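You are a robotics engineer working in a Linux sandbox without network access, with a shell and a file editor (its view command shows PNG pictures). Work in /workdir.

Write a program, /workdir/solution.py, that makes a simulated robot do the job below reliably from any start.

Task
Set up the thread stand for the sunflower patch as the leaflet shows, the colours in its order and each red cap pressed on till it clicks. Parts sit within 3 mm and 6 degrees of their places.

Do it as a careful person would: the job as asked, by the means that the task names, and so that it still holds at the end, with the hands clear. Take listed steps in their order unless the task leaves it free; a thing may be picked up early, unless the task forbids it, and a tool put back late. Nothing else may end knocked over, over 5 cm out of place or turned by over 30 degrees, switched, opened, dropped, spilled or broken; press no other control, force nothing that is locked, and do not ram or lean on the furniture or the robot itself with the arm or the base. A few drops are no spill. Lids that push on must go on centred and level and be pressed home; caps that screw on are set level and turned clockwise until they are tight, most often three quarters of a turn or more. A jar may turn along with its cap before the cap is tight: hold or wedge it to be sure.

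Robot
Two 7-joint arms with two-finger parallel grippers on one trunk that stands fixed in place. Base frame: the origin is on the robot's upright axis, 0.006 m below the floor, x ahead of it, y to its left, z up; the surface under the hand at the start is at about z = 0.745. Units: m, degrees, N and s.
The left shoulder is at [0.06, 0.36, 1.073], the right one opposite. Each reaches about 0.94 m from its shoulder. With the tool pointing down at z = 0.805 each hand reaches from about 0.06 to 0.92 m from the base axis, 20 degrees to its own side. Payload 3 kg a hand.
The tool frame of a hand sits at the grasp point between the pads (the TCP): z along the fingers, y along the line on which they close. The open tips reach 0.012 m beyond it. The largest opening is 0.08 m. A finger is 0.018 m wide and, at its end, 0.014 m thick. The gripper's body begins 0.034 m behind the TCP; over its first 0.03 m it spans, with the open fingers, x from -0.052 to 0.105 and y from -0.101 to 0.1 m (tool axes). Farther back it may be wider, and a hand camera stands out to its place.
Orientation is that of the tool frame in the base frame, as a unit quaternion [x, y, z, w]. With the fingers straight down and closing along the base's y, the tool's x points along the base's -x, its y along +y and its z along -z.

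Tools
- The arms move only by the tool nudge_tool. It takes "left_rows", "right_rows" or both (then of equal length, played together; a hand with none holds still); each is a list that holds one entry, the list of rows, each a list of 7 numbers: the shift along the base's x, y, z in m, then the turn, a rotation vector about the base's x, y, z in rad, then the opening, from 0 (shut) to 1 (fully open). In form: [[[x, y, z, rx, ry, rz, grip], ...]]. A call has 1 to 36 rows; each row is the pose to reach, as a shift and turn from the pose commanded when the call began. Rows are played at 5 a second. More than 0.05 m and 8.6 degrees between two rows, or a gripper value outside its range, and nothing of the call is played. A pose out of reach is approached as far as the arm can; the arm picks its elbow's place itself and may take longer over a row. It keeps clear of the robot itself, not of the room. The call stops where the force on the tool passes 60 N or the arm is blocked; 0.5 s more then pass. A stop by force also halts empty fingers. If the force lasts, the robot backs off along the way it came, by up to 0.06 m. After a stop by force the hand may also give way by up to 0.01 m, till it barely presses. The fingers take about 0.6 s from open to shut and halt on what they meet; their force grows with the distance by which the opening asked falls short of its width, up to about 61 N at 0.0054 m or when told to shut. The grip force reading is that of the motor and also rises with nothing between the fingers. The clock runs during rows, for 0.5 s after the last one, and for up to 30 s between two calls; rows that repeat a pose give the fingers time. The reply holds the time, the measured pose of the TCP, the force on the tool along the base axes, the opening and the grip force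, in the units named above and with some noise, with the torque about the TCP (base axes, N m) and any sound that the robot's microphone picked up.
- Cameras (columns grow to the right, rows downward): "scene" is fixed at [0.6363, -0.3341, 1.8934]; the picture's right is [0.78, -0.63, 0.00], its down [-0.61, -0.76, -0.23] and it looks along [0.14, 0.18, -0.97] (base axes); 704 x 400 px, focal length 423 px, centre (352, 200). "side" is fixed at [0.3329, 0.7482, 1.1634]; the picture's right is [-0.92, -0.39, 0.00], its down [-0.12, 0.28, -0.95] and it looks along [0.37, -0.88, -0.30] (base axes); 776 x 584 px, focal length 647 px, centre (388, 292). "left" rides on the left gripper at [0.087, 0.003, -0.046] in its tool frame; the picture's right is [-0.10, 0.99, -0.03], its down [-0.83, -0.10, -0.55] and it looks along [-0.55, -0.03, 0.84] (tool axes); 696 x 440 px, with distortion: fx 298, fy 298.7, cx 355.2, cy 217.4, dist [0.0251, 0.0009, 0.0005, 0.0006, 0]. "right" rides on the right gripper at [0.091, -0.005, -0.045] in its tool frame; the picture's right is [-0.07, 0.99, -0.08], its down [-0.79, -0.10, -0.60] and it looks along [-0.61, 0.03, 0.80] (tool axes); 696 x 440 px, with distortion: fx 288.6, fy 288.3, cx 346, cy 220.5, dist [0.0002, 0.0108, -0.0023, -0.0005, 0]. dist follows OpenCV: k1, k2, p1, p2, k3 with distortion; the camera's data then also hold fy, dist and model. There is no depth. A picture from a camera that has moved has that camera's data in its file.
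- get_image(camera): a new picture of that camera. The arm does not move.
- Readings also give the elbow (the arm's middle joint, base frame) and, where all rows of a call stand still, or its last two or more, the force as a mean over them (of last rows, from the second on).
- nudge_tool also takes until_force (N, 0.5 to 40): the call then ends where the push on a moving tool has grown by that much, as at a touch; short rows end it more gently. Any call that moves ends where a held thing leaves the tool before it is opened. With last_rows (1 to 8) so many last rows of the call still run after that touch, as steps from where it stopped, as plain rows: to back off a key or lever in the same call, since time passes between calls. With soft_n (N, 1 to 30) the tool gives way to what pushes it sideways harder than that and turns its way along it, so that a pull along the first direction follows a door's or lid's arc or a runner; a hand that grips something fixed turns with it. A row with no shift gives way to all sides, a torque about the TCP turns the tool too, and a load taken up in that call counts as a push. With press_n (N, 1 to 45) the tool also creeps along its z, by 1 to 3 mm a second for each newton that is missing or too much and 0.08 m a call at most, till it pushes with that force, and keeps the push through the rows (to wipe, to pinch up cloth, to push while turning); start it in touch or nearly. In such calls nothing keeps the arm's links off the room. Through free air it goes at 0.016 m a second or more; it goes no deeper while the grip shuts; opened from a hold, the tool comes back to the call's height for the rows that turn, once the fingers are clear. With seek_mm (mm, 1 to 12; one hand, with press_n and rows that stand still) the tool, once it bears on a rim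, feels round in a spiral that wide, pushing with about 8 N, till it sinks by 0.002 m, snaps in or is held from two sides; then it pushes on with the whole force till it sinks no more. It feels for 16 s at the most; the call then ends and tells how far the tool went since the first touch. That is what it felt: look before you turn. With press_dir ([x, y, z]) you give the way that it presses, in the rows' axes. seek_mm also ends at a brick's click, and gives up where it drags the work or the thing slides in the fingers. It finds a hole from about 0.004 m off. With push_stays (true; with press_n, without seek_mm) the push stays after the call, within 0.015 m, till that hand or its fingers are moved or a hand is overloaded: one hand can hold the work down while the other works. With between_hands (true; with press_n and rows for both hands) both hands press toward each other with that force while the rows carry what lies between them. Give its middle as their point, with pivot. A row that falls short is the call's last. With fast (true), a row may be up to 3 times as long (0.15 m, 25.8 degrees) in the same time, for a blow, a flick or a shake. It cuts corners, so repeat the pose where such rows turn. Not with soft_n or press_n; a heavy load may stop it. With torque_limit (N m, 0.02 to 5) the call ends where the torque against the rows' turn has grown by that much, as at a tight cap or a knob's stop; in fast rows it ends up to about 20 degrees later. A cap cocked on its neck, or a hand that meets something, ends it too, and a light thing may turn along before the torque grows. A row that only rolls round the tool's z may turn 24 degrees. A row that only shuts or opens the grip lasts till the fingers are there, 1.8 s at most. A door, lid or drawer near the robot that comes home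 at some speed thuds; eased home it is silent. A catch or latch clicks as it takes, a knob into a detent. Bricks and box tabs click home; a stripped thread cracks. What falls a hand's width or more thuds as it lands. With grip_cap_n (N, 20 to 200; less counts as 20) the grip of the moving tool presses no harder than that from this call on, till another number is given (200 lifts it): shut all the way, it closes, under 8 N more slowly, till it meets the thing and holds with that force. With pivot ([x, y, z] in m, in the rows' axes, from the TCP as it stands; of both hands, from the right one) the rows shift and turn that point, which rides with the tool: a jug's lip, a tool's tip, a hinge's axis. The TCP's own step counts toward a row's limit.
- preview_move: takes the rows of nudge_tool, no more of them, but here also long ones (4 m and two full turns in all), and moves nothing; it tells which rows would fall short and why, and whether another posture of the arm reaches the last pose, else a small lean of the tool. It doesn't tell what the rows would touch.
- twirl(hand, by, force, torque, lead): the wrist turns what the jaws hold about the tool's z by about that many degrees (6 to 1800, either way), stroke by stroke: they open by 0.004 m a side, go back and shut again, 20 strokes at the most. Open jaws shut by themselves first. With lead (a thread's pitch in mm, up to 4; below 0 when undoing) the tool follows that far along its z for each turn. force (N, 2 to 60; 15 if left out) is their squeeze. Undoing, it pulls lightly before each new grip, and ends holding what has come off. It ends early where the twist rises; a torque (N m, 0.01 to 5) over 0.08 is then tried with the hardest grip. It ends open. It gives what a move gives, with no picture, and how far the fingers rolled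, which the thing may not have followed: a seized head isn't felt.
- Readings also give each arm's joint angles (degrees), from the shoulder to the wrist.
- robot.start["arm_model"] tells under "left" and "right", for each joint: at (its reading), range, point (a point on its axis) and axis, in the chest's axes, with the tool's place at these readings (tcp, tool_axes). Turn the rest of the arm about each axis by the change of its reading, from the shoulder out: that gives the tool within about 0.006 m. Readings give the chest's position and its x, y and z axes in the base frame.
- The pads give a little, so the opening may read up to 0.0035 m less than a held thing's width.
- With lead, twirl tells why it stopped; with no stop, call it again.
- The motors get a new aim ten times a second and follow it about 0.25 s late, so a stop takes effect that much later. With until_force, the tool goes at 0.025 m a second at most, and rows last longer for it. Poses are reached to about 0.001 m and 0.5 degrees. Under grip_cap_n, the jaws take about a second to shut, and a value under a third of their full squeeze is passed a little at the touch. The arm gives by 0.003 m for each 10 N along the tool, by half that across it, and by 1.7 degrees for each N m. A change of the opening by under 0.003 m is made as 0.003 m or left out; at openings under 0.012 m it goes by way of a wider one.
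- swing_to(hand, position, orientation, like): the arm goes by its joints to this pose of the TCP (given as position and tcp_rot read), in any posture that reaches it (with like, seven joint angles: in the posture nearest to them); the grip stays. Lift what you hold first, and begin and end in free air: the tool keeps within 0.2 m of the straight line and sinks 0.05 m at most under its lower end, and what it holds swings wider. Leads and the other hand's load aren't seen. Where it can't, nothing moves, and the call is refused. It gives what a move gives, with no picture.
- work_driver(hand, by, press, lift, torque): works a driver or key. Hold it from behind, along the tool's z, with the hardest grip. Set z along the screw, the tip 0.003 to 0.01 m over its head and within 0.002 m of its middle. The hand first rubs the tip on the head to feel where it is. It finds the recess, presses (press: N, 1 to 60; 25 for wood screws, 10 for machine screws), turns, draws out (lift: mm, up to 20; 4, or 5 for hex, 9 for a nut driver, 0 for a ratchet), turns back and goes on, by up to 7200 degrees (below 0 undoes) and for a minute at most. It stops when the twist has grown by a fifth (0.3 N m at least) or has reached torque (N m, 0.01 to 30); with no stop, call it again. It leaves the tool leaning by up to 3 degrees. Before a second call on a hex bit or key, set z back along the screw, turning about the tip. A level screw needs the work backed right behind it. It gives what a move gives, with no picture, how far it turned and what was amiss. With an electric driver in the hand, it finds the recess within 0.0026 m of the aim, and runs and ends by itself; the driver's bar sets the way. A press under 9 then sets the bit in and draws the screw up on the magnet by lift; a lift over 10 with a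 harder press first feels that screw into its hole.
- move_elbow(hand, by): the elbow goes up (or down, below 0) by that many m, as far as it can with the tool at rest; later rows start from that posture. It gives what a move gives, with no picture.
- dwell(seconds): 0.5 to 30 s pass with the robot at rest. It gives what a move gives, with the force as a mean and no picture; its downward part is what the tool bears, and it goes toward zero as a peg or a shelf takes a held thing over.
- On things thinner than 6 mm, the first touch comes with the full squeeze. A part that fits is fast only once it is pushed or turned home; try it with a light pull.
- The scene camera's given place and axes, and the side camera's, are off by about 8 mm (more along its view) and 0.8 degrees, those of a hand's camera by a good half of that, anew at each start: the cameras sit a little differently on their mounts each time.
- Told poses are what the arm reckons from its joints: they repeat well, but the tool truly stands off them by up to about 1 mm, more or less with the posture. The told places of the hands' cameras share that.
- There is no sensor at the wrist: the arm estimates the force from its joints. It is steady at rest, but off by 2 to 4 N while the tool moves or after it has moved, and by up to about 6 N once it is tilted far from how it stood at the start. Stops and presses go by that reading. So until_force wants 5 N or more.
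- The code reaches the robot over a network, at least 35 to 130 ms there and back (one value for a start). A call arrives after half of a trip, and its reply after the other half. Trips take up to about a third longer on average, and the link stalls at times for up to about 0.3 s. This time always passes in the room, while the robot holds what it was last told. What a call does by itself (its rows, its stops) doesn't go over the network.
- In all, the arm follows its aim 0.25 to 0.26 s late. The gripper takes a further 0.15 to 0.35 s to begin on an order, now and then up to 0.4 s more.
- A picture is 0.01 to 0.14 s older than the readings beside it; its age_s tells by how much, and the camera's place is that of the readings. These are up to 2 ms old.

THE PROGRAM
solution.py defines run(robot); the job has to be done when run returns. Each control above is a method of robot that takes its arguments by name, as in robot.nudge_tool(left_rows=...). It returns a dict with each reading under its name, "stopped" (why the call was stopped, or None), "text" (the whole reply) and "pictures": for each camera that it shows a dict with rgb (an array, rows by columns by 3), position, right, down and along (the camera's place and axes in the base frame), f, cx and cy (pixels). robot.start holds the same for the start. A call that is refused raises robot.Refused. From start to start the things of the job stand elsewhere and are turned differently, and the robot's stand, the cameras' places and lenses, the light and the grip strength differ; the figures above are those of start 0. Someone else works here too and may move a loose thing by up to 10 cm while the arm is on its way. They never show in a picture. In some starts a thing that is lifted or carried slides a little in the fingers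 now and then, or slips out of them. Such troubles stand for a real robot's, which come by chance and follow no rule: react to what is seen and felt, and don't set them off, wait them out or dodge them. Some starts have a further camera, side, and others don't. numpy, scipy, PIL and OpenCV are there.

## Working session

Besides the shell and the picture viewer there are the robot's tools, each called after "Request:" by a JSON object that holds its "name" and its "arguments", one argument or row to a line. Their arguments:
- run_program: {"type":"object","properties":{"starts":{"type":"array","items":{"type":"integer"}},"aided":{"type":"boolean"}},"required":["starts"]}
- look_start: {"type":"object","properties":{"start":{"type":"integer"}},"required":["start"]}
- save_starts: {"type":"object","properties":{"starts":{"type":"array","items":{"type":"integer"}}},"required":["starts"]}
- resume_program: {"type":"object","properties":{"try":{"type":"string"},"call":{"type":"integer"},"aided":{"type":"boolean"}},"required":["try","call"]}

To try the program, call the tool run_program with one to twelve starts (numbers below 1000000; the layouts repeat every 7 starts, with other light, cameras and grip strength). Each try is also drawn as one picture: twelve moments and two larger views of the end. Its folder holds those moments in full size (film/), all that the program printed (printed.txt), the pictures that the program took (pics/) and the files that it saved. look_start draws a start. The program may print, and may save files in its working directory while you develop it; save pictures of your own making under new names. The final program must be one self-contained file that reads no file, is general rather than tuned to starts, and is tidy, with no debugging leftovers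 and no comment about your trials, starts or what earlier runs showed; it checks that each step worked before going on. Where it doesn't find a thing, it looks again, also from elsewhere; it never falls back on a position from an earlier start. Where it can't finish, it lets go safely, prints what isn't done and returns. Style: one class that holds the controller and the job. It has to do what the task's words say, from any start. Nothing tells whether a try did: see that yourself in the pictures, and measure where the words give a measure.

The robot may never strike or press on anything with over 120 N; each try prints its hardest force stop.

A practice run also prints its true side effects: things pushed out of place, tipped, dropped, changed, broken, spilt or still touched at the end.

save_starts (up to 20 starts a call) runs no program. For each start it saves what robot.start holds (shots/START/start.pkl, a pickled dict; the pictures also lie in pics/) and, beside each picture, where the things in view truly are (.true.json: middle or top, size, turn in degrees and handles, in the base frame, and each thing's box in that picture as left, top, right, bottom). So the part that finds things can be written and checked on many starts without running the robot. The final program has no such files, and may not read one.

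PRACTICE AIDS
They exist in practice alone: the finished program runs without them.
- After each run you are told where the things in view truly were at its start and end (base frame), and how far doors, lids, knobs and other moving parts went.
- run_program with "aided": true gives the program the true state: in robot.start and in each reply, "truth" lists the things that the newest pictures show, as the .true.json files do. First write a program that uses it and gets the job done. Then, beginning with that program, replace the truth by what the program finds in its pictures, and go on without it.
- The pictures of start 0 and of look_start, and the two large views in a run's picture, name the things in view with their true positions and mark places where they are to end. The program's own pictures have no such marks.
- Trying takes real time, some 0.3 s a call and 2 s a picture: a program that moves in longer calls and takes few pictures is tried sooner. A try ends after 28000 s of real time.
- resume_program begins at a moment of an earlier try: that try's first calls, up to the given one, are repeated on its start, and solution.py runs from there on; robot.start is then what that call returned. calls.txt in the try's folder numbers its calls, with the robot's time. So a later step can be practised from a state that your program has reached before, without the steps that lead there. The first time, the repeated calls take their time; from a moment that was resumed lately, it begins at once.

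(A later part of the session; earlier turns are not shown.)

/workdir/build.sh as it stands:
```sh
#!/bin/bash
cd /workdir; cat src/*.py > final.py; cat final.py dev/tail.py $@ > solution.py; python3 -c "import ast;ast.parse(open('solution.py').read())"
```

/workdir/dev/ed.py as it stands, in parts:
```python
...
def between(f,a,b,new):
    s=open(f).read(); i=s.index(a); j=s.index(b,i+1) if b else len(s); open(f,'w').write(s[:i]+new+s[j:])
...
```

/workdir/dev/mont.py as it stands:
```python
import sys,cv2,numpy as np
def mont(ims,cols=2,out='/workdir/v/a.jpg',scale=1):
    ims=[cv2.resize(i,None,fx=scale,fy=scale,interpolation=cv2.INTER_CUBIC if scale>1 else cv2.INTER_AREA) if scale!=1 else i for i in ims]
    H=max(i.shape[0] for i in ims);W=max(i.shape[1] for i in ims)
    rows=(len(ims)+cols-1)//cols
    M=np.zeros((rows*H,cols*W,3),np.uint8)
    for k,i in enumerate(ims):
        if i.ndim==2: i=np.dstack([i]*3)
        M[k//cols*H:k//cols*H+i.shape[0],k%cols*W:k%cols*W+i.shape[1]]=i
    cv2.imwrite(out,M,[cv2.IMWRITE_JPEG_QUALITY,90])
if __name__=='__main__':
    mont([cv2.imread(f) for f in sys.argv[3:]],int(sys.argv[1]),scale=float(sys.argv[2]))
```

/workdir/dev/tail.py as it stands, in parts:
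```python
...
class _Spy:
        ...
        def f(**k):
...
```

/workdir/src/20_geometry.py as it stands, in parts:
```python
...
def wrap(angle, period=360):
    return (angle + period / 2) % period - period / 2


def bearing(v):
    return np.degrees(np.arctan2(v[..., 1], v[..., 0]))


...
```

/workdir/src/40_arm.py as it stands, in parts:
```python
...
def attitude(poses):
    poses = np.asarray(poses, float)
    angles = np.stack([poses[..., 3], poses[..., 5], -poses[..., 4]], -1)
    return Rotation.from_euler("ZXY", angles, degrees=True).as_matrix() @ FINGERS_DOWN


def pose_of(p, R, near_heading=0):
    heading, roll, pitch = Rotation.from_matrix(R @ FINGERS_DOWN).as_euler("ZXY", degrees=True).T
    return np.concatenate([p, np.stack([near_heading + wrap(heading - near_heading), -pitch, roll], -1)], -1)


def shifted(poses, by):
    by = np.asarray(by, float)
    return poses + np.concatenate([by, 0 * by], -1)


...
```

```bash
cd /workdir && cat src/55_plan.py src/58_track.py src/60_handle.py src/90_run.py
```

```text
    # ------------------------------------------------------------ planning

    def best_pose(self, arm, hold, p, R, opening, rise, fall=0.0):
        """Cost, pose and early release of the best way to have a held thing at a place.

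        rise: the way in and out; fall: how far it may slide home alone.
        """
        poses = hand_poses(arm, hold, p, R)
        costs = strain(arm, np.vstack([poses, shifted(poses, rise * UP)])).reshape(2, -1).max(0)
        costs += abs(poses[:, 3] - bearing(p - arm.points[0]) - 20 * arm.side) / 250
        costs[(abs(poses[:, 4] - 20) > 40) | (abs(poses[:, 5]) > 12)] = np.inf
        obstacles = surface(*self.others(hold.thing))
        obstacles = obstacles[span(obstacles, p) < 0.4]
        best = np.inf, None, 0.0
        for i in np.argsort(costs):
            for early in np.arange(0, fall + 1e-6, 4 * MM):
                if costs[i] + 15 * early >= best[0]:
                    break
                room = clearance(arm, shifted(poses[i:i + 1], early * UP), opening, obstacles, self.table)[0]
                cost = costs[i] + 15 * early + crowding(room)
                if cost < best[0]:
                    best = cost, poses[i], early
        return best

    def pick_pose(self, arm, hold, p, R):
        return self.best_pose(arm, hold, p, R, hold.width + 2 * PICK_GAP, HOVER)

    def place_pose(self, arm, hold, place):
        """Cost, pose, early release and the thing's tilt. A bar out of reach goes on a little tilted."""
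        fall = {"seat": place.depth - 0.02, "reel": 0.012}.get(hold.thing.kind, 0) if place.depth else 0
        away = np.sign(place.carrier.R[0, 1])
        options = []
        for tilt in (0, 2, 4, 6, 9) if hold.thing.kind == "bar" and place.depth else (0,):
            R = turn([np.radians(away * tilt), 0, 0])
            cost, pose, early = self.best_pose(arm, hold, spot(place.carrier, *place.at), place.carrier.R @ R,
                                               hold.width + 2 * RELEASE_GAP, place.depth + 0.03, fall)
            options.append(SimpleNamespace(cost=cost + tilt / 3, pose=pose, early=early, tilt=R))
        return min(options, key=lambda option: option.cost)

    def plan(self, thing, place, standing=None):
        """The arm, hold and pose with which to take an upright thing so as to bring it to a place, or None."""
        standing, best, limit = standing or thing, None, np.inf
        for (hold, cost), arm in itertools.product(holds(thing), self.arms):
            cost += 0.25 * (arm is not self.working)
            if cost < limit:
                pick_cost, pose, _ = self.pick_pose(arm, hold, standing.p, standing.R)
                cost += pick_cost
            if cost < limit:
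                cost += self.place_pose(arm, hold, place).cost
            if cost < limit:
                limit = cost
                best = SimpleNamespace(cost=cost, arm=arm, hold=hold, pose=pose, opening=hold.width + 2 * PICK_GAP, place=place)
        return best

    def occupant(self, place):
        return next((t for t in self.things if t.place and t.place.carrier is place.carrier
                     and t.place.at == place.at), None)

    def stopovers(self, thing):
        """Places where a thing may be set down for a while, the best for both arms first."""
        if thing.kind == "mast":
            return self.free_places("mast")
        obstacles = surface(*self.others(thing))
        spots = np.array([(x, y, self.table) for x in np.arange(0.5, 0.9, 0.03) for y in np.arange(-0.45, 0.46, 0.03)
                          if cv2.pointPolygonTest(self.work_area, (x, y), False) > 0])
        options = []
        for p, yaw in itertools.product(spots, (90, 60, 120) if thing.kind == "bar" else (0,)):
            ground = altered(thing, p=p, R=yawed(yaw), kind="table")
            length = np.linspace(-1, 1, 7) * KIT.bar_x if thing.kind == "bar" else [0]
            room = min(span(obstacles, spot(ground, x)).min() for x in length)
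            if room > 0.045:
                options.append((span(p, [0.66, 0, 0]) - 2 * min(room, 0.1), ground))
        return [SimpleNamespace(carrier=ground, at=(0, 0, 0), depth=0)
                for _, ground in sorted(options, key=lambda option: option[0])[:24:2]]

    def plan_stopover(self, thing, place):
        """The first leg of a way on which the thing is set down once and taken anew, or None."""
        for stop in self.stopovers(thing):
            there = altered(thing, p=spot(stop.carrier, *stop.at), R=stop.carrier.R)
            first = self.plan(thing, place, there) and self.plan(thing, stop)
            if first:
                return first
        return None

    def plan_rescue(self, thing, place):
        """Like plan, for a thing that has fallen over: the hold may also be one to pass it to the other hand."""
        obstacles = surface(*self.others(thing))
        near = KDTree(obstacles)
        grips = [grip for grip in fallen_grips(thing, self.table)
                 if not grip.swung or near.query(surface(grip.swung))[0].min() > 8 * MM]
        options = []
        for arm in self.arms:
            poses = wound(arm, [grip.pose for grip in grips])
            costs = np.maximum(strain(arm, poses), strain(arm, shifted(poses, HOVER * UP)))
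            for grip, pose, cost in zip(grips, poses, costs):
                if cost < np.inf:
                    cost += grip.cost + crowding(clearance(arm, pose[None], grip.opening, obstacles, self.table)[0])
                if cost < np.inf:
                    options.append(altered(grip, cost=cost, arm=arm, pose=pose, place=place))
        plans = []
        for plan in sorted(options, key=lambda option: option.cost)[:40]:
            onward = self.place_pose(plan.arm, plan.hold, place).cost
            if onward > 2:
                onward = min([onward] + [2 + second.cost for second in second_holds(plan.hold)[:1]])
            if onward < np.inf:
                plans.append(altered(plan, cost=plan.cost + onward))
            if len(plans) == 10:
                break
        return min(plans, key=lambda plan: plan.cost, default=None)

    def plan_meeting(self, giver, place):
        """The poses in which the hands meet, each from its own side, and the taker's hold; or None."""
        def effort(arm, poses):
            costs = np.full(len(poses), np.inf)
            inward = (attitude(poses)[:, 1, 2] * arm.side < -0.35) & (abs(poses[:, 5]) < 55) & (abs(poses[:, 4]) < 95)
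            costs[inward] = np.maximum(strain(arm, poses[inward]), strain(arm, backed(poses[inward], 2 * HOVER)))
            return 2 * costs + (poses[:, 4:] ** 2).sum(1) / 90 ** 2

        taker, seconds, onward = self.partner(giver), second_holds(giver.held), {}
        for second in seconds:
            if id(second.hold) not in onward:
                onward[id(second.hold)] = min(self.place_pose(taker, second.hold, place).cost, 3)
            second.cost += onward[id(second.hold)]
        obstacles = surface(*self.others())
        for height in (0.2, 0.27, 0.34):
            angles = itertools.product(range(0, 360, 15), range(-75, 76, 15), range(-45, 46, 15))
            giving = wound(giver, [(0.62, 0, self.table + height, *turned) for turned in angles])
            costs = effort(giver, giving)
            giving, costs = giving[costs < 2], costs[costs < 2]
            options = []
            for second in sorted(seconds, key=lambda second: second.cost)[:12]:
                taking = wound(taker, pose_of(giving[:, :3] + attitude(giving) @ second.p, attitude(giving) @ second.R))
                options += [SimpleNamespace(cost=cost, giving=a, taking=b, hold=second.hold) for cost, a, b
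                            in zip(second.cost + costs + effort(taker, taking), giving, taking) if cost < np.inf]
            for meeting in sorted(options, key=lambda option: option.cost)[:30]:
                if all(clearance(arm, pose[None], FULL_OPENING, obstacles, self.table, load_boxes(arm.held))[0] > 0.03
                       for arm, pose in ((giver, meeting.giving), (taker, meeting.taking))):
                    return altered(meeting, thing=carried(giver.held, meeting.giving[:3], attitude(meeting.giving)))
        return None

    # ------------------------------------------------------------ keeping track of things

    def update(self, thing, seen):
        """Takes over where a thing was seen on the ground plan; what sits on it goes along."""
        change = seen.R @ thing.R.T
        thing.p, thing.R = flat(seen.p) + thing.p * UP, yawed(bearing(change[:, 0])) @ thing.R
        for part in self.things:
            if part.place and part.place.carrier is thing:
                part.p = spot(thing, *part.place.at)

    def occluders(self, thing):
        return self.others(thing) + [self.in_hand(arm) for arm in self.arms if arm.held]

    def measure(self, shot, thing):
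        """A thing as a picture shows it at or very near its known place."""
        others = self.occluders(thing)
        turns = thing.kind in ("stand", "bar", "block") or lean(thing) % 180 > 10
        return fit([shot], slide([shot], thing, others, 3 * MM), others, (3, 3, 0.7, 0.1, 0.1, 2 * turns, 0), (4, 3, 2))

    def all_in_place(self, shot, wanted):
        """Measures the things around a wanted one, and searches for those that have gone; tells if none has."""
        gone = []
        for thing in self.others():
            if not thing.place and thing.kind != "leaflet" and span(surface(thing), wanted.p).min() < 0.2:
                seen = self.measure(shot, thing)
                if thing is wanted or seen.support < 0.65: self.note("measure", thing.kind, (seen.p - thing.p) / MM, seen.support, seen.share)
                if seen.share > 0.5 or thing is wanted:
                    if seen.support > 0.55:
                        self.update(thing, seen)
                    elif seen.support < 0.4 or thing is wanted:
                        gone.append(thing)
        for thing in gone:
            self.find_again(thing)
        return not gone

    def free_places(self, kind):
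        carriers = [self.stand] + (self.all_of("block") if kind == "mast" else [])
        return [place for carrier in carriers for place in places_on(carrier, kind) if not self.occupant(place)]

    def recognise(self, shots, thing):
        """A missing thing as the pictures show it, or None."""
        def genuine(seen):
            shares = thread_shares(shots, seen, others) if thing.kind == "reel" else None
            self.note("candidate", seen.p, lean(seen), seen.support, getattr(seen, "score", 0))
            return seen.support > 0.5 and (shares is None or colour_gaps(shares)[list(THREADS).index(thing.colour)] < 1.5)

        others = self.others(thing)
        if thing.kind != "mast":
            upright = [fit(shots, seen, others, freedom_on_table(thing.kind))
                       for seen in detect(shots, thing.kind, self.table, self.size, others)]
            for seen in sorted(upright, key=lambda seen: span(seen.p, thing.p) - seen.support):
                if seen.support > (0.75 if thing.kind in PARTS else 0.6) and genuine(seen):
                    return right_way_up(shots, seen, others)
        if thing.kind not in PARTS:
            return None
        hints = [altered(thing, p=spot(place.carrier, *place.at), R=place.carrier.R) for place in self.free_places(thing.kind)]
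        return next(filter(genuine, find_fallen(shots, thing, others, self.table, hints)), None)

    def find_again(self, thing):
        """Looks for a thing that was moved or has fallen: where it was last, then all over the table."""
        thing.place, thing.mounted, thing.clicked = None, False, False
        targets = [np.array([x, y, 0]) for x in (0.6, 0.87) for y in (-0.5, -0.17, 0.17, 0.5)]
        targets = [thing.p] + sorted(targets, key=lambda target: span(target, thing.p))
        visited = []
        while targets:
            visited.append(flat(targets.pop(0)) + self.table * UP)
            seen = self.recognise(self.look_around(visited[-1], 0.3), thing)
            if seen and span(seen.p, visited).min() > 0.13:
                targets.insert(0, surface(seen).mean(0))
            elif seen:
                self.note("found again", thing.kind, thing.p, seen.p, lean(seen))
                thing.p, thing.R = seen.p, seen.R
                self.update(thing, seen)
                for place in self.free_places(thing.kind) if thing.kind in PARTS and lean(thing) < 8 else []:
                    if np.linalg.norm(spot(place.carrier, *place.at) - thing.p) < 6 * MM:
                        thing.place = place
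                return
        self.things = [other for other in self.things if other is not thing]
        if thing.kind != "reel" or thing.colour in self.order:
            raise RuntimeError(f"a {thing.kind} was lost and not found again")

    def search_hold(self, arm, shots):
        """Finds how a thing has slid in the fingers; the first picture is that of the hand that holds it."""
        tool, thing = shots[0], self.in_hand(arm)
        step = 1.5 if thing.kind in ("mast", "bar") else 3
        guessed = []
        for tip in np.arange(-30, 31, step):
            R = turn(np.radians(tip) * tool.R[:, 1])
            guessed.append(slide(shots, altered(thing, p=tool.p + R @ (thing.p - tool.p), R=R @ thing.R), [], 0.014, tool.R.T[::2]))
        fitted = [fit(shots, guess, [], (2, 0.5, 2, 0.3, 2, 0.3, 0), (4, 3, 2), tool.p, tool.R)
                  for guess in [thing] + sorted(guessed, key=lambda guess: -guess.score)[:3]]
        seen = max(fitted, key=lambda seen: seen.support + 0.1 * (seen is fitted[0]))
        self.note("hold", thing.kind, (middle(seen) - middle(thing)) / MM, np.degrees(Rotation.from_matrix(seen.R @ thing.R.T).as_rotvec() @ tool.R), fitted[0].support, seen.support, seen.share)
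        arm.held = reseated(arm.held, seen, tool.p, tool.R)

    def measure_hold(self, arm, shot, in_doubt):
        """Finds how the held thing sits in the fingers. In doubt, the other hand looks from the side."""
        thing = self.in_hand(arm)
        seen = fit([shot], thing, [], (2, 0.5, 2, 0.3, 2, 0.3, 0), (3, 2, 2), shot.p, shot.R)
        self.note("own", thing.kind, (middle(seen) - middle(thing)) / MM, seen.support)
        if in_doubt or seen.support < 0.65 or thing.kind == "mast":  # its own hand sees a mast end on
            across = shot.R[:, 1] * np.sign(shot.R[1, 1] * arm.side)
            side = self.look_at(middle(thing), 0.3, across - 0.3 * UP, [self.partner(arm)])
            if side:
                return self.search_hold(arm, [self.look(arm), side])
        arm.held = reseated(arm.held, seen, shot.p, shot.R)

    # ------------------------------------------------------------ taking and putting

    def rise(self, arm, by):
        self.glide(arm, shifted(arm.aim, by * UP), 0.012)

    def still_holding(self, arm):
        """Tells whether the thing is in the fingers; if it has slipped out, it is searched for."""
        if arm.held and self.width(arm) < 0.5 * arm.held.width:
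            thing = arm.held.thing
            self.note("LOST", thing.kind, self.measured(arm))
            thing.p = flat(self.in_hand(arm).p) + self.table * UP
            arm.held, arm.opening = None, FULL_OPENING
            self.rise(arm, 0.05)
            self.find_again(thing)
        return arm.held is not None

    def grip(self, arm, hold, poses):
        """Feels along the poses to a thing and closes the fingers; tells whether they hold it."""
        opening = arm.opening
        self.play(arm, poses, until_force=9)
        if np.linalg.norm((self.measured(arm) - poses[-1])[:3]) < 3.5 * MM:
            self.set_fingers(arm, 0, grip_cap_n=40)
            now = self.measured(arm)
            self.note("gripped", hold.thing.kind, self.width(arm) / MM, hold.width / MM, (now - poses[-1])[:3] / MM)
            if 0.7 < self.width(arm) / hold.width < 1.15:
                arm.held = reseated(hold, carried(hold, poses[-1][:3], attitude(poses[-1])), now[:3], attitude(now))
                arm.held.p[1] = hold.p[1]
                return True
            self.set_fingers(arm, opening)
        return False

    def take(self, plan):
        """Takes a thing up; tells whether it is in the hand."""
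        arm, thing = plan.arm, plan.hold.thing
        arm.opening, before = plan.opening, altered(thing)
        self.travel(arm, shifted(plan.pose, HOVER * UP))
        if not self.all_in_place(self.look(arm), thing.place.carrier if thing.place else thing):
            return False
        pose = moved_with(plan.pose, before, thing)
        above = shifted(pose, (HOVER - 0.01) * UP)
        if not self.grip(arm, plan.hold, line(arm.aim, above, 5 * MM) + line(above, pose, 5 * MM)):
            self.rise(arm, HOVER)
            self.find_again(thing)
            return False
        way_out = (thing.place.depth + 0.02) * thing.R[:, 2] if thing.place else 0.02 * UP
        thing.place = None
        self.glide(arm, shifted(arm.aim, way_out), 6 * MM)
        return self.still_holding(arm)

    def let_go(self, arm):
        self.set_fingers(arm, max(arm.held.width, self.width(arm)) + 2 * RELEASE_GAP)
        arm.held = None

    def hand_over(self, giver, place):
        """Passes the held thing to the other hand, which takes it by its top."""
        taker = self.partner(giver)
        for _ in range(4):
            meeting = self.still_holding(giver) and self.plan_meeting(giver, place)
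            if not meeting:
                return
            self.note("meeting", meeting.cost, meeting.giving, meeting.taking)
            taker.opening = meeting.hold.width + 2 * PICK_GAP
            if not (self.travel(giver, meeting.giving) and self.travel(taker, backed(meeting.taking, 2 * HOVER))):
                continue
            self.search_hold(giver, [self.look(giver), self.look(taker)])
            pose = moved_with(meeting.taking, meeting.thing, self.in_hand(giver))
            if np.linalg.norm((pose - meeting.taking)[:3]) > 4 * MM or abs(pose - meeting.taking)[3:].max() > 5:
                continue
            self.glide(taker, backed(pose, 0.045))
            if self.grip(taker, meeting.hold, line(taker.aim, pose, 4 * MM)):
                self.let_go(giver)
                self.glide(giver, backed(giver.aim, 2 * HOVER), 0.012)
                return
            self.glide(taker, backed(taker.aim, 2 * HOVER), 0.012)

    def aim_at(self, arm, place, in_doubt):
        """Brings the held thing over its place and measures both in one picture. Gives the way in, or None."""
        for _ in range(4):
            way = self.place_pose(arm, arm.held, place) if self.still_holding(arm) else None
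            if way is None or way.pose is None:
                break
            view = shifted(way.pose, (place.depth + 0.022) * UP)
            if arm.held.thing.kind == "bar" and place.depth:  # it would hide the stand
                view = shifted(view, 0.03 * yawed(view[3])[:, 0] - 0.08 * place.carrier.R[:, 1] + 0.01 * UP)
            self.travel(arm, view)
            if not self.still_holding(arm):
                break
            shot, carrier = self.look(arm), place.carrier
            if place.depth:
                carrier = self.measure(shot, place.carrier)
                self.note("measure", carrier.kind, (carrier.p - place.carrier.p) / MM, carrier.support, carrier.share)
                if carrier.support < 0.55:
                    self.find_again(place.carrier)
                    continue
                self.update(place.carrier, carrier)
            self.measure_hold(arm, shot, in_doubt)
            pose = nearest_pose(arm.held, spot(carrier, *place.at), carrier.R @ way.tilt, way.pose)
            if np.linalg.norm(pose[:3] - way.pose[:3]) < 4 * MM and abs(pose - way.pose)[3:].max() < 3:
                return altered(way, pose=pose)
        return None

    def lower(self, arm, place, way):
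        """Lowers the held thing into its place, or onto the table, till it touches; tells whether it got there."""
        def at(height):
            return shifted(way.pose, height * UP)

        above, end = at(place.depth + 4 * MM), at(way.early or (-1 if place.depth else -4) * MM)
        entered = at(max(place.depth - 7 * MM, 0))
        over = at(max(arm.aim[2] - way.pose[2] - 4 * MM, place.depth + 0.01))
        self.play(arm, line(arm.aim, over, 0.015) + line(over, above, 7 * MM))
        if self.still_holding(arm):
            self.play(arm, line(above, entered, 1.5 * MM) + line(entered, end, 3.5 * MM), until_force=9)
        short = self.measured(arm)[2] - way.pose[2] - way.early
        self.note("down", short / MM, "of", place.depth / MM, "early", way.early / MM, (self.measured(arm) - way.pose)[:2] / MM)
        return self.still_holding(arm) and short < (4.5 if place.depth else 10) * MM

    def sits_home(self, shots, thing):
        """Whether the pictures show a thing where it is believed to be; None if they don't show the place."""
        seen = fit(shots, thing, self.others(thing), (1, 1, 5, 1, 1, 0, 0))
        self.note("placed", thing.kind, (seen.p - thing.p) / MM, lean(seen), seen.support, seen.share)
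        return None if seen.share < 0.2 else bool(seen.support > 0.45 and np.linalg.norm(seen.p - thing.p) < 5 * MM)

    def put(self, arm, place):
        """Puts the held thing in a place, aiming a little aside after each miss; tells whether the hand is empty."""
        thing = arm.held.thing
        for misses, aside in enumerate(FEELING_STEPS):
            way = self.aim_at(arm, place, misses > 0)
            if way is None:
                break
            way.pose = shifted(way.pose, yawed(way.pose[3])[:, :2] @ aside)
            clicks = self.clicks
            if self.lower(arm, place, way):
                self.let_go(arm)
                self.rise(arm, 0.05)
                thing.p, thing.R = spot(place.carrier, *place.at), place.carrier.R
                thing.place, thing.clicked = place if place.depth else None, self.clicks > clicks
                if self.sits_home([self.look(arm)], thing) is False:
                    self.find_again(thing)
            if arm.held is None:
                break
            self.rise(arm, way.pose[2] + place.depth + 0.02 - arm.aim[2])
        return arm.held is None

    def deliver(self, arm, place):
        """Gets the held thing to a place or a stopover, through the other hand if need be; tells if the hands are empty."""
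        thing = arm.held.thing
        for last_hand in (False, True):
            if self.put(arm, place) or any(self.put(arm, stop) for stop in self.stopovers(thing)):
                break
            if not last_hand:
                self.hand_over(arm, place)
                arm = self.partner(arm)
            if not arm.held:
                break
        return not any(arm.held for arm in self.arms)

    def press_cap(self, cap):
        """Presses on a cap with the shut fingertips, ever harder, till it clicks."""
        options = []
        for arm, pitch in itertools.product(self.arms, (10, 20, 28, 35)):
            edge = attitude([0, 0, 0, 0, pitch, 0]) @ FINGERTIP_EDGE
            hold = hold_at(cap, KIT.cap_h * MM * cap.size * UP - edge, pitch)
            cost, pose, _ = self.best_pose(arm, hold, cap.p, cap.R, 0, HOVER)
            options.append((cost + (arm is not self.working) + abs(pitch - arm.aim[4]) / 100, arm, pose))
        _, arm, pose = min(options, key=lambda option: option[0])
        if pose is None or not self.travel(arm, shifted(pose, 0.025 * UP)):
            return
        clicks = self.clicks
        self.set_fingers(arm, 0)
        if not self.glide(arm, shifted(pose, -8 * MM * UP), 3 * MM, until_force=6):
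            for force in (20, 32, 45):
                if self.clicks == clicks:
                    self.play(arm, [arm.aim] * 7, press_n=force, press_dir=[0, 0, -1])
            for _ in range(4):  # press_n ends at 45 N, and the force may read some newtons too high
                if self.clicks == clicks and self.readings[arm.hand + "_contact_force"][2] < 52:
                    self.play(arm, [shifted(arm.aim, -1.5 * MM * UP)] * 3)
                    arm.aim = self.measured(arm)
            self.play(arm, [arm.aim] * 7, press_n=5, press_dir=[0, 0, -1])
        cap.clicked = self.clicks > clicks
        self.note("pressed", cap.clicked, (self.measured(arm) - pose)[:3] / MM)
        self.rise(arm, 0.05)

    def next_plan(self, kind):
        """The plan for the next part of a kind. The places are filled in turn, as far as that can be done."""
        places = list(zip(places_on(self.stand, kind), self.order))
        if kind == "mast":  # the far socket first: the near one may serve to pass a mast to the other hand
            places.sort(key=lambda entry: -span(spot(self.stand, *entry[0].at), self.all_of("block")[0].p))
        for place, colour in places:
            parts = [t for t in self.all_of(kind) if not t.mounted and (kind != "reel" or t.colour == colour)]
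            parts.sort(key=lambda t: -t.p[1])
            occupant = self.occupant(place)
            if occupant:
                occupant.mounted |= kind != "reel" or occupant.colour == colour
                continue
            for planner, part in itertools.product((self.plan, self.plan_stopover, self.plan_rescue), parts):
                plan = (lean(part) < 8 or planner == self.plan_rescue) and planner(part, place)
                if plan:
                    self.note("plan", kind, place.at[0], plan.arm.hand, plan.cost, plan.pose, "" if plan.place is place else "STOPOVER")
                    return plan
        return None

    def mount_all(self, kind):
        """Does one step of the leaflet: gets all parts of a kind into their places on the stand."""
        count = len(places_on(self.stand, kind))
        for _ in range(3 * count + 9):
            plan = self.next_plan(kind)
            for cap in self.all_of("cap"):
                if kind == "cap" and cap.mounted and not cap.clicked:
                    self.press_cap(cap)
            if plan is None:
                break
            if self.take(plan) and not self.deliver(plan.arm, plan.place):
                break
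        if sum(t.mounted for t in self.all_of(kind)) < count:
            raise RuntimeError(f"a {kind} could not be brought into its place")

    def assemble(self):
        for kind in ("seat", "reel", "cap", "mast", "bar"):
            self.mount_all(kind)

    def run(self):
        shots = self.survey()
        self.name_reels(shots)
        self.order = self.read_leaflet(shots)
        self.assemble()
        for arm in self.arms:
            self.park(arm)


def run(robot):
    ThreadStandJob(robot).run()
```

```bash
cd /workdir && cat dev/ed.py dev/lib.py dev/odd.py dev/fallen.py dev/rescue.py dev/replan.py; ls runs
```

```text
def sub(f,a,b,n=1):
    s=open(f).read(); assert s.count(a)>=1,(f,a); s=s.replace(a,b) if n==0 else s.replace(a,b,n); open(f,'w').write(s)
def between(f,a,b,new):
    s=open(f).read(); i=s.index(a); j=s.index(b,i+1) if b else len(s); open(f,'w').write(s[:i]+new+s[j:])
HD,G,V,D,F,A,J,P,T,H,RN=['src/'+n+'.py' for n in('10_head','20_geometry','30_vision','35_detect','37_fallen','40_arm','50_job','55_plan','58_track','60_handle','90_run')]
import glob,pickle,sys,json,time
sys.path.insert(0,'/workdir/dev')
from mont import mont
for _f in sorted(glob.glob('/workdir/src/*.py')): pass
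exec(compile(''.join(open(f).read() for f in sorted(glob.glob('/workdir/src/*.py'))),'/workdir/final.py','exec'))
np.set_printoptions(suppress=True,linewidth=200,precision=4)
def draw(shot,things,scale=2,others=None,crop=None,fingers=False):
    im=cv2.resize(np.clip(shot.rgb[:,:,::-1],0,255).astype(np.uint8),None,fx=scale,fy=scale,interpolation=cv2.INTER_CUBIC)
    for t in things:
        e=visible_outline(shot,t,[o for o in (things if others is None else others) if o is not t])
        for u in e.pixels: cv2.circle(im,tuple(np.round(((u+.5)*scale-.5)*16).astype(int)),12,(255,0,255) if t.kind!='cap' else (0,255,0),-1,cv2.LINE_AA,4)
    if fingers:
        for f in shot.fingers:
            f=altered(f,shape=[altered(s,tone=0) for s in f.shape])
            for u in project(shot,outline(f,shot.eye)[0]): cv2.circle(im,tuple(np.round((u+.5)*scale-.5).astype(int)),1,(0,255,255),-1)
    if crop is not None:
        c,w=crop; u=((project(shot,np.array(c))+.5)*scale).astype(int); w=int(w*scale)
        im=cv2.getRectSubPix(im,(2*w,2*w),(float(u[0]),float(u[1])))
    return im
def recs(run):
    if not run.startswith('/'): run=sorted(glob.glob('/workdir/runs/'+run))[-1]
    R=[pickle.loads(b) for b in pickle.load(open(run+'/recs.pkl','rb'))]
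    F=sorted([f for f in glob.glob(run+'/pics/*.png') if not f.split('/')[-1].startswith('000_') and ('left' in f or 'right' in f)],key=lambda f:int(f.split('/')[-1].split('_')[0]))
    assert len(F)==len(R),(len(F),len(R))
    out=[]
    for r,f in zip(R,F):
        r['shot'].rgb=cv2.GaussianBlur(cv2.imread(f)[:,:,::-1].astype(np.float32),(0,0),0.8); r['file']=f
        out.append(SimpleNamespace(**r,**r['state']))
    return out
def truth(n):
    out={}
    for f in glob.glob(f'/workdir/shots/{n}/pics/*.true.json'):
        for o in json.load(open(f))['things']: out[o['name'],tuple(o['centre'])]=o
    return list(out.values())
# only the unusual events of runs
import sys,re,numpy as np
def nums(l): return [float(x) for x in re.findall(r'-?\d+\.?\d*(?:e-?\d+)?',l)]
for d in sys.argv[1:]:
    out=[];n=0;plan=''
    for l in open(d+'/log.txt'):
        l=l.rstrip()
        if l.startswith('  #'):
            n=l.split()[0]
            m=re.search(r'q\[[-0-9, ]*\] (.*)$',l); t=m.group(1).strip() if m else ''
            if 'REFUSED' in l: out.append(l[:160])
            elif t and 'force on the tool changed' not in t and t!="['heard: snap']": out.append(n+' '+t[:70]+('..'+t[-40:] if len(t)>110 else t[70:]))
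            elif 'heard' in t and 'snap' not in t: out.append(n+' '+t[-30:])
            continue
        l=re.sub(r'^\[\d+\] ','',l); w=l.split(); k=w[0] if w else ''; v=nums(l)
        f=lambda a:','.join('%.0f'%x for x in a)
        if k=='hold':
            if np.linalg.norm(v[:3])>2.6 or np.linalg.norm(v[3:6])>2.5 or v[-2]<0.55: out.append(f'{n} hold {w[1]} d{f(v[:3])} r{f(v[3:6])} s{v[-2]:.2f}')
        elif k=='measure':
            if np.linalg.norm(v[:3])>2.6 or v[-2]<0.5 and v[-1]>0.5: out.append(f'{n} meas {w[1]} d{f(v[:3])} s{v[-2]:.2f}/{v[-1]:.1f}')
        elif k=='down':
            if v[0]>4: out.append(f'{n} miss {v[0]:.0f}/{v[1]:.0f}')
        elif k=='placed':
            if np.linalg.norm(v[:3])>3.5 or v[-2]<0.6: out.append(f'{n} placed {w[1]} d{f(v[:3])} s{v[-2]:.2f}/{v[-1]:.1f}')
        elif k=='gripped':
            if not .8<v[0]/v[1]<1.07: out.append(f'{n} grip {w[1]} {v[0]:.0f}')
        elif k=='pressed':
            if 'False' in l: out.append(n+' NOCLICK')
        elif k=='plan':
            if 'STOP' in l or v[1]>3: out.append(f'{n} plan {w[1]} {w[3][0]} c{v[1]:.1f} h{v[5]:.0f} p{v[6]:.0f}'+' STOP'*('STOP' in l))
        elif k in('stock','above','table','reel','leaflet','calibrated','candidate','cpu','File','Traceback') or l.startswith(' '): pass
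        else: out.append(n+' '+re.sub(r' +',' ',re.sub(r'(\.\d\d\d)\d+',r'\1',l))[:110])
    print('==',d.split('/')[-1],' | '.join(out if len(out)<45 else out[:32]+['...']+out[-10:]))
import sys; sys.path.insert(0,'dev')
from lib import *
ims=[]
for a in sys.argv[1:]:
    run,kind,ns=a.split(':'); ns=list(map(int,ns.split(','))); R=[r for r in recs(run) if r.n in ns]; r=R[-1]
    shots=[x.shot for x in R]; TT=[t for x in R for t in x.truth or [] if t['name'].endswith(kind)]
    cand=[t for t in r.things if t.kind==kind and t.colour not in('pink','purple')]
    part=max(cand,key=lambda t:min(np.linalg.norm(middle(t)-x['centre']) for x in TT)*(span(t.p,shots[0].p)<.25)); others=[t for t in r.things if t is not part]
    t0=time.time(); F=find_fallen(shots,part,others,r.table,[]); print(a,'%.1fs'%(time.time()-t0),{(*t['centre'],t['tilt']) for t in TT if t['tilt']})
    for f in F[:12:2]: print('   ',middle(f),'lean %.0f dir %.0f score %.2f sup %.2f share %.2f'%(lean(f),bearing(f.R[:,2]),f.score,f.support,f.share))
    ims+=[draw(s,F[:1],2,others,crop=(middle(F[0]),115)) for s in shots] if F else []
mont(ims,3)
import sys; sys.path.insert(0,'/workdir/dev')
from world import *
rng=np.random.default_rng(int(sys.argv[1]))
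for kind,tilt in [a.split(':') for a in sys.argv[2:]]:
  for i in range(4):
    n=rng.integers(7); job=world(n); ks=list(PARTS)
    for k in ks[:ks.index(kind)]:
        for t,pl in zip([t for t in job.all_of(k) if k!='reel' or t.colour],places_on(job.stand,k)): t.p,t.place,t.mounted=spot(job.stand,*pl.at),pl,True
    t=job.all_of(kind)[0]; t.place=None; near=KDTree(surface(*job.others(t))); p0=t.p
    while True:
        R=yawed(rng.uniform(0,360))@turn([np.radians(float(tilt)),0,0]); c=p0+(job.stand.p-p0)*rng.uniform(0,.6)+[*rng.normal(0,.04,2),0]
        f=posed(t,c,R); f.p+=(job.table-surface(f)[:,2].min())*UP; f=settled(f,job.table)
        if near.query(surface(f))[0].min()>.008: break
    t.p,t.R=f.p,f.R; place=places_on(job.stand,kind)[0]; t0=time.time()
    pl=job.plan_rescue(t,place); t1=time.time()
    if not pl: print(kind,n,'NO PICK',middle(t),bearing(t.R[:,2])); continue
    pl.arm.held=pl.hold; d=job.place_pose(pl.arm,pl.hold,place).cost; m=job.plan_meeting(pl.arm,place)
    print(kind,n,pl.arm.hand,'c%.1f'%pl.cost,pl.pose[3:5].round(),'w%.0f off%.0f direct %.1f'%(pl.hold.width/MM,span(pl.pose[:3],middle(t))/MM,d),'t%.0f+%.0f'%(t1-t0,time.time()-t1),m and ('c%.1f z%.2f'%(m.cost,m.giving[2]-job.table),m.giving[3:].round(),m.taking[3:].round(),round(job.place_pose(job.partner(pl.arm),m.hold,place).cost,1)),flush=True)
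import sys; sys.path.insert(0,'dev')
from lib import *
def job_of(r,start):
    d=pickle.load(open(f'/workdir/shots/{start}/start.pkl','rb'))
    job=ThreadStandJob(SimpleNamespace(start=d)); vars(job).update(r.state); return job
if __name__=='__main__':
    R=recs('006_start2'); job=job_of(R[-1],2)
    for t in job.things: print(t.kind,t.p,getattr(t,'colour',''),t.place and t.place.at)
    for i,col in((2,'blue'),(3,'yellow')):
        t=[t for t in job.all_of('reel') if t.colour==col][0]; place=places_on(job.stand,'reel')[i]
        for arm in job.arms:
            for h,c in holds(t):
                poses=hand_poses(arm,h,t.p,t.R); s=strain(arm,poses); ok=np.isfinite(s)
                obs=surface(*job.others(t))
                cl=clearance(arm,poses[ok],thickness(t)+.01,obs)
                print(col,arm.hand,round(poses[0,4]),job.pick_pose(arm,h,t.p,t.R)[0],job.place_pose(arm,h,place).cost,[(int(p[3]),round(c*1000)) for p,c in zip(poses[ok],cl)])
002_start0
003_start0
003_start7
004_start1
004_start10
004_start13
004_start4
005_start0
006_start1
006_start2
006_start3
007_start1
008_start11
008_start12
008_start14
008_start15
008_start17
008_start18
008_start19
008_start2
008_start5
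008_start6
008_start8
008_start9
```

```bash
cd /workdir && python3 - <<'E'
import sys; sys.path.insert(0,'dev')
from ed import *
between(A,'def pose_of','def shifted','''def pose_of(p, R, near_heading=0):
    heading = near_heading + wrap(bearing(R[..., 1]) + 90 - near_heading)
    pitch, roll = np.degrees([np.arctan2(R[..., 2, 0], -R[..., 2, 2]), np.arcsin(np.clip(-R[..., 2, 1], -1, 1))])
    return np.concatenate([p, np.stack([heading, pitch, roll], -1)], -1)


''')
from lib import *
P=np.array([[0,0,0,30,20,5],[0,0,0,-130,-80,-45.]])
print(pose_of(P[:,:3],attitude(P)), pose_of(P[0,:3],attitude(P[0])))
s=open('dev/odd.py').read()
s=s.replace("""if np.linalg.norm(v[:3])>2.6 or np.linalg.norm(v[3:6])>2.5 or v[-2]<0.55: out.append(f'{n} hold {w[1]} d{f(v[:3])} r{f(v[3:6])} s{v[-2]:.2f}')""","""if np.linalg.norm(v[:3])>1.6 or np.linalg.norm(v[3:6])>1.5 or v[-2]<0.65 or w[1]!='mast': out.append(f'{n} hold {w[1]} d{f(v[:3])} r{f(v[3:6])} s{v[-3]:.2f}>{v[-2]:.2f}')""").replace("'stock','above'","'stock','own','above'")
open('dev/odd.py','w').write(s)
E
./build.sh
```

```text
[[   0.    0.    0.   30.   20.    5.]
 [   0.    0.    0. -130.  -80.  -45.]] [ 0.  0.  0. 30. 20.  5.]
```

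Request:
{"name": "run_program", "arguments": {
  "starts": [9,11,17,19],
  "aided": true
}}

```text
start 9: the program ran to its end; ended at 576 s after 272 calls; force stops 0; side effects: none; picture: runs/009_start9/film.png
truly, at the start (base frame, m): thread stand base middle [0.782, -0.091, 0.787], turned -131.0 degrees; reel seat middle [0.56, -0.301, 0.743], turned -121.0 degrees; green embroidery reel middle [0.735, 0.117, 0.768], turned -63.0 degrees; reel seat middle [0.585, -0.384, 0.743], turned -112.0 degrees; brown embroidery reel middle [0.784, 0.249, 0.768], turned -90.0 degrees; reel seat middle [0.687, -0.334, 0.743], turned -87.0 degrees; blue embroidery reel middle [0.878, 0.091, 0.768], turned -92.0 degrees; reel seat middle [0.651, -0.442, 0.743], turned -101.0 degrees; yellow embroidery reel middle [0.924, 0.198, 0.768], turned -88.0 degrees; guide mast middle [0.848, -0.41, 0.822], turned 52.0 degrees; guide mast middle [0.848, -0.469, 0.822], turned 9.0 degrees; thread guide bar middle [0.624, -0.133, 0.744], turned -122.0 degrees; reel cap middle [0.839, -0.294, 0.744], turned -53.0 degrees; reel cap middle [0.76, -0.267, 0.744], turned -75.0 degrees; reel cap middle [0.634, -0.307, 0.744], turned -99.0 degrees; reel cap middle [0.715, -0.491, 0.744], turned -54.0 degrees
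truly, at the end (base frame, m): thread stand base middle [0.783, -0.091, 0.787], turned -131.0 degrees; reel seat middle [0.825, -0.01, 0.761], turned -95.0 degrees; green embroidery reel middle [0.825, -0.009, 0.797], turned -67.0 degrees; reel seat middle [0.747, -0.098, 0.761], turned -47.0 degrees; brown embroidery reel middle [0.786, -0.055, 0.797], turned -113.0 degrees; reel seat middle [0.786, -0.054, 0.761], turned -63.0 degrees; blue embroidery reel middle [0.746, -0.099, 0.797], turned -102.0 degrees; reel seat middle [0.708, -0.144, 0.761], turned -61.0 degrees; yellow embroidery reel middle [0.707, -0.144, 0.797], turned -108.0 degrees; guide mast middle [0.869, -0.046, 0.832], turned 90.0 degrees; guide mast middle [0.75, -0.183, 0.832], turned 37.0 degrees; thread guide bar middle [0.81, -0.114, 0.9], turned -131.0 degrees; reel cap middle [0.786, -0.054, 0.834], turned -33.0 degrees; reel cap middle [0.825, -0.01, 0.834], turned -175.0 degrees; reel cap middle [0.747, -0.099, 0.834], turned -102.0 degrees; reel cap middle [0.708, -0.144, 0.834], turned -65.0 degrees

start 11: the program ran to its end; ended at 923 s after 490 calls; force stops 1, the hardest at 60 N; side effects: none; picture: runs/009_start11/film.png
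truly, at the start (base frame, m): thread stand base middle [0.77, -0.036, 0.797], turned -87.0 degrees; reel seat middle [0.686, -0.215, 0.754], turned -117.0 degrees; yellow embroidery reel middle [0.867, 0.213, 0.778], turned -89.0 degrees; reel seat middle [0.579, -0.349, 0.754], turned -86.0 degrees; blue embroidery reel middle [0.677, 0.099, 0.778], turned -111.0 degrees; reel seat middle [0.614, -0.284, 0.754], turned -82.0 degrees; brown embroidery reel middle [0.787, 0.227, 0.778], turned -147.0 degrees; reel seat middle [0.643, -0.431, 0.754], turned -117.0 degrees; green embroidery reel middle [0.676, 0.202, 0.778], turned -115.0 degrees; guide mast middle [0.925, -0.332, 0.832], turned -145.0 degrees; guide mast middle [0.897, -0.383, 0.832], turned 105.0 degrees; thread guide bar middle [0.62, -0.091, 0.754], turned -79.0 degrees; reel cap middle [0.812, -0.262, 0.754], turned -136.0 degrees; reel cap middle [0.74, -0.256, 0.754], turned -67.0 degrees; reel cap middle [0.802, -0.407, 0.754], turned -120.0 degrees; reel cap middle [0.801, -0.469, 0.754], turned -90.0 degrees
truly, at the end (base frame, m): thread stand base middle [0.77, -0.036, 0.797], turned -87.0 degrees; reel seat middle [0.745, 0.05, 0.771], turned -104.0 degrees; yellow embroidery reel middle [0.745, 0.05, 0.806], turned -138.0 degrees; reel seat middle [0.75, -0.066, 0.771], turned -34.0 degrees; blue embroidery reel middle [0.748, -0.007, 0.806], turned -74.0 degrees; reel seat middle [0.747, -0.007, 0.771], turned -44.0 degrees; brown embroidery reel middle [0.751, -0.066, 0.806], turned -139.0 degrees; reel seat middle [0.753, -0.124, 0.771], turned -58.0 degrees; green embroidery reel middle [0.753, -0.125, 0.806], turned -159.0 degrees; guide mast middle [0.801, 0.055, 0.841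], turned -111.0 degrees; guide mast middle [0.809, -0.123, 0.841], turned 126.0 degrees; thread guide bar middle [0.805, -0.034, 0.908], turned 93.0 degrees; reel cap middle [0.747, -0.008, 0.843], turned -140.0 degrees; reel cap middle [0.745, 0.05, 0.843], turned -71.0 degrees; reel cap middle [0.75, -0.066, 0.843], turned -92.0 degrees; reel cap middle [0.752, -0.124, 0.843], turned -55.0 degrees

start 17: the program ran to its end; ended at 841 s after 434 calls; force stops 3, the hardest at 67 N; side effects: none; picture: runs/009_start17/film.png
truly, at the start (base frame, m): thread stand base middle [0.808, -0.103, 0.786], turned -73.0 degrees; reel seat middle [0.538, -0.237, 0.741], turned -120.0 degrees; brown embroidery reel middle [0.646, 0.163, 0.767], turned -115.0 degrees; reel seat middle [0.538, -0.351, 0.741], turned -104.0 degrees; yellow embroidery reel middle [0.785, 0.186, 0.767], turned -57.0 degrees; reel seat middle [0.621, -0.356, 0.741], turned -90.0 degrees; blue embroidery reel middle [0.702, 0.121, 0.767], turned -134.0 degrees; reel seat middle [0.584, -0.428, 0.741], turned -93.0 degrees; green embroidery reel middle [0.615, 0.069, 0.767], turned -86.0 degrees; guide mast middle [0.866, -0.357, 0.822], turned -177.0 degrees; guide mast middle [0.883, -0.415, 0.822], turned 35.0 degrees; thread guide bar middle [0.652, -0.134, 0.742], turned -104.0 degrees; reel cap middle [0.741, -0.314, 0.742], turned -135.0 degrees; reel cap middle [0.687, -0.37, 0.742], turned -91.0 degrees; reel cap middle [0.695, -0.43, 0.742], turned -115.0 degrees; reel cap middle [0.724, -0.524, 0.742], turned -51.0 degrees
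truly, at the end (base frame, m): thread stand base middle [0.808, -0.103, 0.786], turned -73.0 degrees; reel seat middle [0.761, -0.024, 0.759], turned -105.0 degrees; brown embroidery reel middle [0.761, -0.024, 0.796], turned -136.0 degrees; reel seat middle [0.779, -0.081, 0.759], turned -69.0 degrees; yellow embroidery reel middle [0.779, -0.081, 0.796], turned -122.0 degrees; reel seat middle [0.795, -0.139, 0.759], turned -26.0 degrees; blue embroidery reel middle [0.796, -0.138, 0.796], turned 167.0 degrees; reel seat middle [0.814, -0.196, 0.759], turned -51.0 degrees; green embroidery reel middle [0.814, -0.196, 0.796], turned -136.0 degrees; guide mast middle [0.816, -0.005, 0.832], turned -149.0 degrees; guide mast middle [0.869, -0.18, 0.832], turned 55.0 degrees; thread guide bar middle [0.842, -0.093, 0.9], turned -73.0 degrees; reel cap middle [0.761, -0.024, 0.834], turned -97.0 degrees; reel cap middle [0.778, -0.081, 0.834], turned -28.0 degrees; reel cap middle [0.796, -0.138, 0.834], turned -66.0 degrees; reel cap middle [0.814, -0.196, 0.834], turned -32.0 degrees

start 19: the program ran to its end; ended at 480 s after 228 calls; force stops 0; side effects: none; picture: runs/009_start19/film.png
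truly, at the start (base frame, m): thread stand base middle [0.775, -0.109, 0.779], turned -103.0 degrees; reel seat middle [0.559, -0.302, 0.737], turned -107.0 degrees; brown embroidery reel middle [0.7, 0.214, 0.761], turned -75.0 degrees; reel seat middle [0.551, -0.415, 0.737], turned -101.0 degrees; yellow embroidery reel middle [0.826, 0.227, 0.761], turned -105.0 degrees; reel seat middle [0.633, -0.295, 0.737], turned -86.0 degrees; green embroidery reel middle [0.608, 0.067, 0.761], turned -75.0 degrees; reel seat middle [0.651, -0.402, 0.737], turned -109.0 degrees; blue embroidery reel middle [0.771, 0.077, 0.761], turned -74.0 degrees; guide mast middle [0.835, -0.383, 0.812], turned -90.0 degrees; guide mast middle [0.815, -0.436, 0.812], turned 15.0 degrees; thread guide bar middle [0.591, -0.126, 0.738], turned -101.0 degrees; reel cap middle [0.718, -0.282, 0.738], turned -73.0 degrees; reel cap middle [0.717, -0.338, 0.738], turned -77.0 degrees; reel cap middle [0.725, -0.41, 0.738], turned -127.0 degrees; reel cap middle [0.725, -0.502, 0.738], turned -122.0 degrees
truly, at the end (base frame, m): thread stand base middle [0.774, -0.11, 0.779], turned -103.0 degrees; reel seat middle [0.76, -0.079, 0.754], turned -78.0 degrees; brown embroidery reel middle [0.773, -0.024, 0.788], turned -124.0 degrees; reel seat middle [0.735, -0.189, 0.754], turned -30.0 degrees; yellow embroidery reel middle [0.76, -0.079, 0.788], turned -138.0 degrees; reel seat middle [0.773, -0.023, 0.754], turned -81.0 degrees; green embroidery reel middle [0.748, -0.133, 0.788], turned -156.0 degrees; reel seat middle [0.748, -0.134, 0.754], turned -77.0 degrees; blue embroidery reel middle [0.735, -0.189, 0.788], turned -32.0 degrees; guide mast middle [0.827, -0.034, 0.822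], turned -32.0 degrees; guide mast middle [0.787, -0.202, 0.822], turned 43.0 degrees; thread guide bar middle [0.807, -0.118, 0.886], turned -103.0 degrees; reel cap middle [0.773, -0.023, 0.825], turned -93.0 degrees; reel cap middle [0.76, -0.078, 0.824], turned -66.0 degrees; reel cap middle [0.747, -0.133, 0.824], turned -91.0 degrees; reel cap middle [0.735, -0.188, 0.824], turned -107.0 degrees
```

```bash
cd /workdir; python3 dev/odd.py runs/009_*
```

```text
== 009_start11 #25 meas cap d3,-1,0 s0.57/0.6 | #83 hold reel d0,-0,1 r0,-0,0 s0.60>0.60 | #111 hold reel d0,0,-0 r0,-0,0 s0.62>0.62 | #127 hold reel d0,-0,0 r0,-0,0 s0.59>0.59 | #169 stopped in row 2 (right hand): the force on the tool passed its limit ..commanded pose is now the measured one'] | #219 hold mast d-2,-0,-0 r-0,-0,-0 s0.51>0.63 | #221 miss 22/21 | #228 hold mast d1,0,-1 r-0,0,-0 s0.57>0.57 | #230 miss 22/21 | #237 hold mast d0,0,0 r-0,0,-0 s0.61>0.61 | #239 miss 21/21 | #248 miss 21/21 | #257 miss 21/21 | #264 hold mast d0,0,0 r-0,0,-0 s0.60>0.60 | #266 miss 21/21 | #273 hold mast d1,0,-0 r-0,0,-0 s0.56>0.56 | #275 miss 21/21 | #282 hold mast d1,0,0 r-0,0,-0 s0.56>0.56 | #284 miss 21/21 | #293 miss 21/21 | #300 hold mast d1,0,0 r-0,0,-0 s0.58>0.58 | #302 miss 21/21 | #309 hold mast d1,1,-0 r0,0,0 s0.60>0.60 | #311 miss 21/21 | #318 hold mast d0,1,0 r-0,-0,-0 s0.60>0.60 | #320 miss 22/21 | #327 hold mast d0,0,0 r0,0,0 s0.61>0.61 | #329 miss 21/21 | #336 hold mast d0,0,-0 r0,-0,0 s0.64>0.64 | #338 miss 21/21 | #347 miss 21/21 | #354 hold mast d0,0,1 r-0,-0,-0 s0.63>0.63 | ... | #401 miss 21/21 | #408 hold mast d0,0,0 r-0,0,-0 s0.64>0.64 | #410 miss 21/21 | #419 miss 21/21 | #442 hold mast d0,0,1 r-0,0,-0 s0.63>0.63 | #450 meas block d-3,2,0 s0.71/0.9 | #458 hold mast d2,-0,1 r0,0,0 s0.60>0.60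 | #460 miss 22/21 | #467 hold mast d1,0,0 r0,0,0 s0.56>0.56 | #483 hold bar d-0,0,0 r0,0,-0 s0.74>0.74
== 009_start17 #148 placed cap d0,0,4 s0.98/1.0 | #186 placed cap d1,-1,3 s1.00/1.0 | #205 placed cap d1,0,4 s1.00/1.0 | #237 hold mast d1,0,0 r0,1,0 s0.39>0.39 | #239 miss 35/22 | #246 hold mast d6,-0,6 r0,-1,0 s0.34>0.53 | #252 hold mast d-0,-0,0 r-0,-1,0 s0.51>0.51 | #254 stopped in row 1 (right hand): the force on the tool passed its limit ..commanded pose is now the measured one'] | #254 miss 50/22 | #261 hold mast d-2,0,-1 r-0,-1,-0 s0.37>0.37 | #263 miss 52/22 | #270 hold mast d0,-0,-2 r-0,0,-0 s0.45>0.45 | #271 stopped in row 4 (right hand): the arm was blocked; the commanded pose..commanded pose is now the measured one'] | #272 miss 50/22 | #279 hold mast d-0,1,-0 r0,-1,0 s0.37>0.37 | #281 stopped in row 1 (right hand): the force on the tool passed its limit ..commanded pose is now the measured one'] | #281 miss 50/22 | #288 hold mast d-0,0,-0 r0,-1,0 s0.46>0.46 | #290 stopped in row 1 (right hand): the force on the tool passed its limit ..commanded pose is now the measured one'] | #290 miss 45/22 | #297 hold mast d-1,0,-0 r0,-1,0 s0.43>0.43 | #299 miss 49/22 | #306 hold mast d0,0,-16 r-0,1,-0 s0.53>0.68 | #312 hold mast d1,0,2 r0,0,0 s0.57>0.57 | #314 miss 36/22 | #321 hold mast d-0,-1,2 r-0,-1,-0 s0.54>0.54 | #323 miss 37/22 | #330 hold mast d0,-0,2 r-0,-1,-0 s0.45>0.45 | #332 miss 17/22 | #339 hold mast d1,0,2 r0,1,0 s0.54>0.54 | #341 miss 19/22 | #348 hold mast d0,0,1 r-0,-0,-0 s0.50>0.50 | #350 miss 41/22 | #357 hold mast d0,0,1 r-0,-0,-0 s0.55>0.55 | #359 miss 20/22 | #366 hold mast d1,-0,1 r-0,0,-0 s0.60>0.60 | #368 miss 20/22 | #375 hold mast d0,1,1 r0,-0,0 s0.52>0.52 | #377 miss 22/22 | #384 hold mast d-1,0,0 r-0,-1,-0 s0.56>0.56 | #386 miss 43/22 | #393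 hold mast d1,0,-21 r0,1,0 s0.60>0.72 | #415 hold mast d0,0,2 r0,-0,0 s0.81>0.81 | #420 plan bar r c4.7 h-104 p10
== 009_start19 #84 placed reel d0,-0,2 s0.56/0.8 | #120 hold reel d0,0,-0 r-0,0,-0 s0.71>0.71 | #138 placed cap d0,-0,4 s1.00/1.0 | #162 placed cap d0,0,4 s1.00/1.0 | #221 hold bar d-0,1,-0 r-0,0,-0 s0.47>0.47
== 009_start9 #124 meas cap d2,-3,0 s0.00/1.0 | #130 found again cap [ 0.76 -0.266 0.737] [ 0.790 -0.221 0.737] 0.000 | #250 meas stand d2,3,0 s0.86/0.1 | #253 hold bar d-0,0,0 r-0,0,-0 s0.68>0.68 | #256 meas stand d-3,-3,-0 s0.93/0.1 | #259 hold bar d0,0,-0 r-0,-0,0 s0.67>0.67 | #265 hold bar d-0,0,-0 r0,-0,0 s0.69>0.69
```

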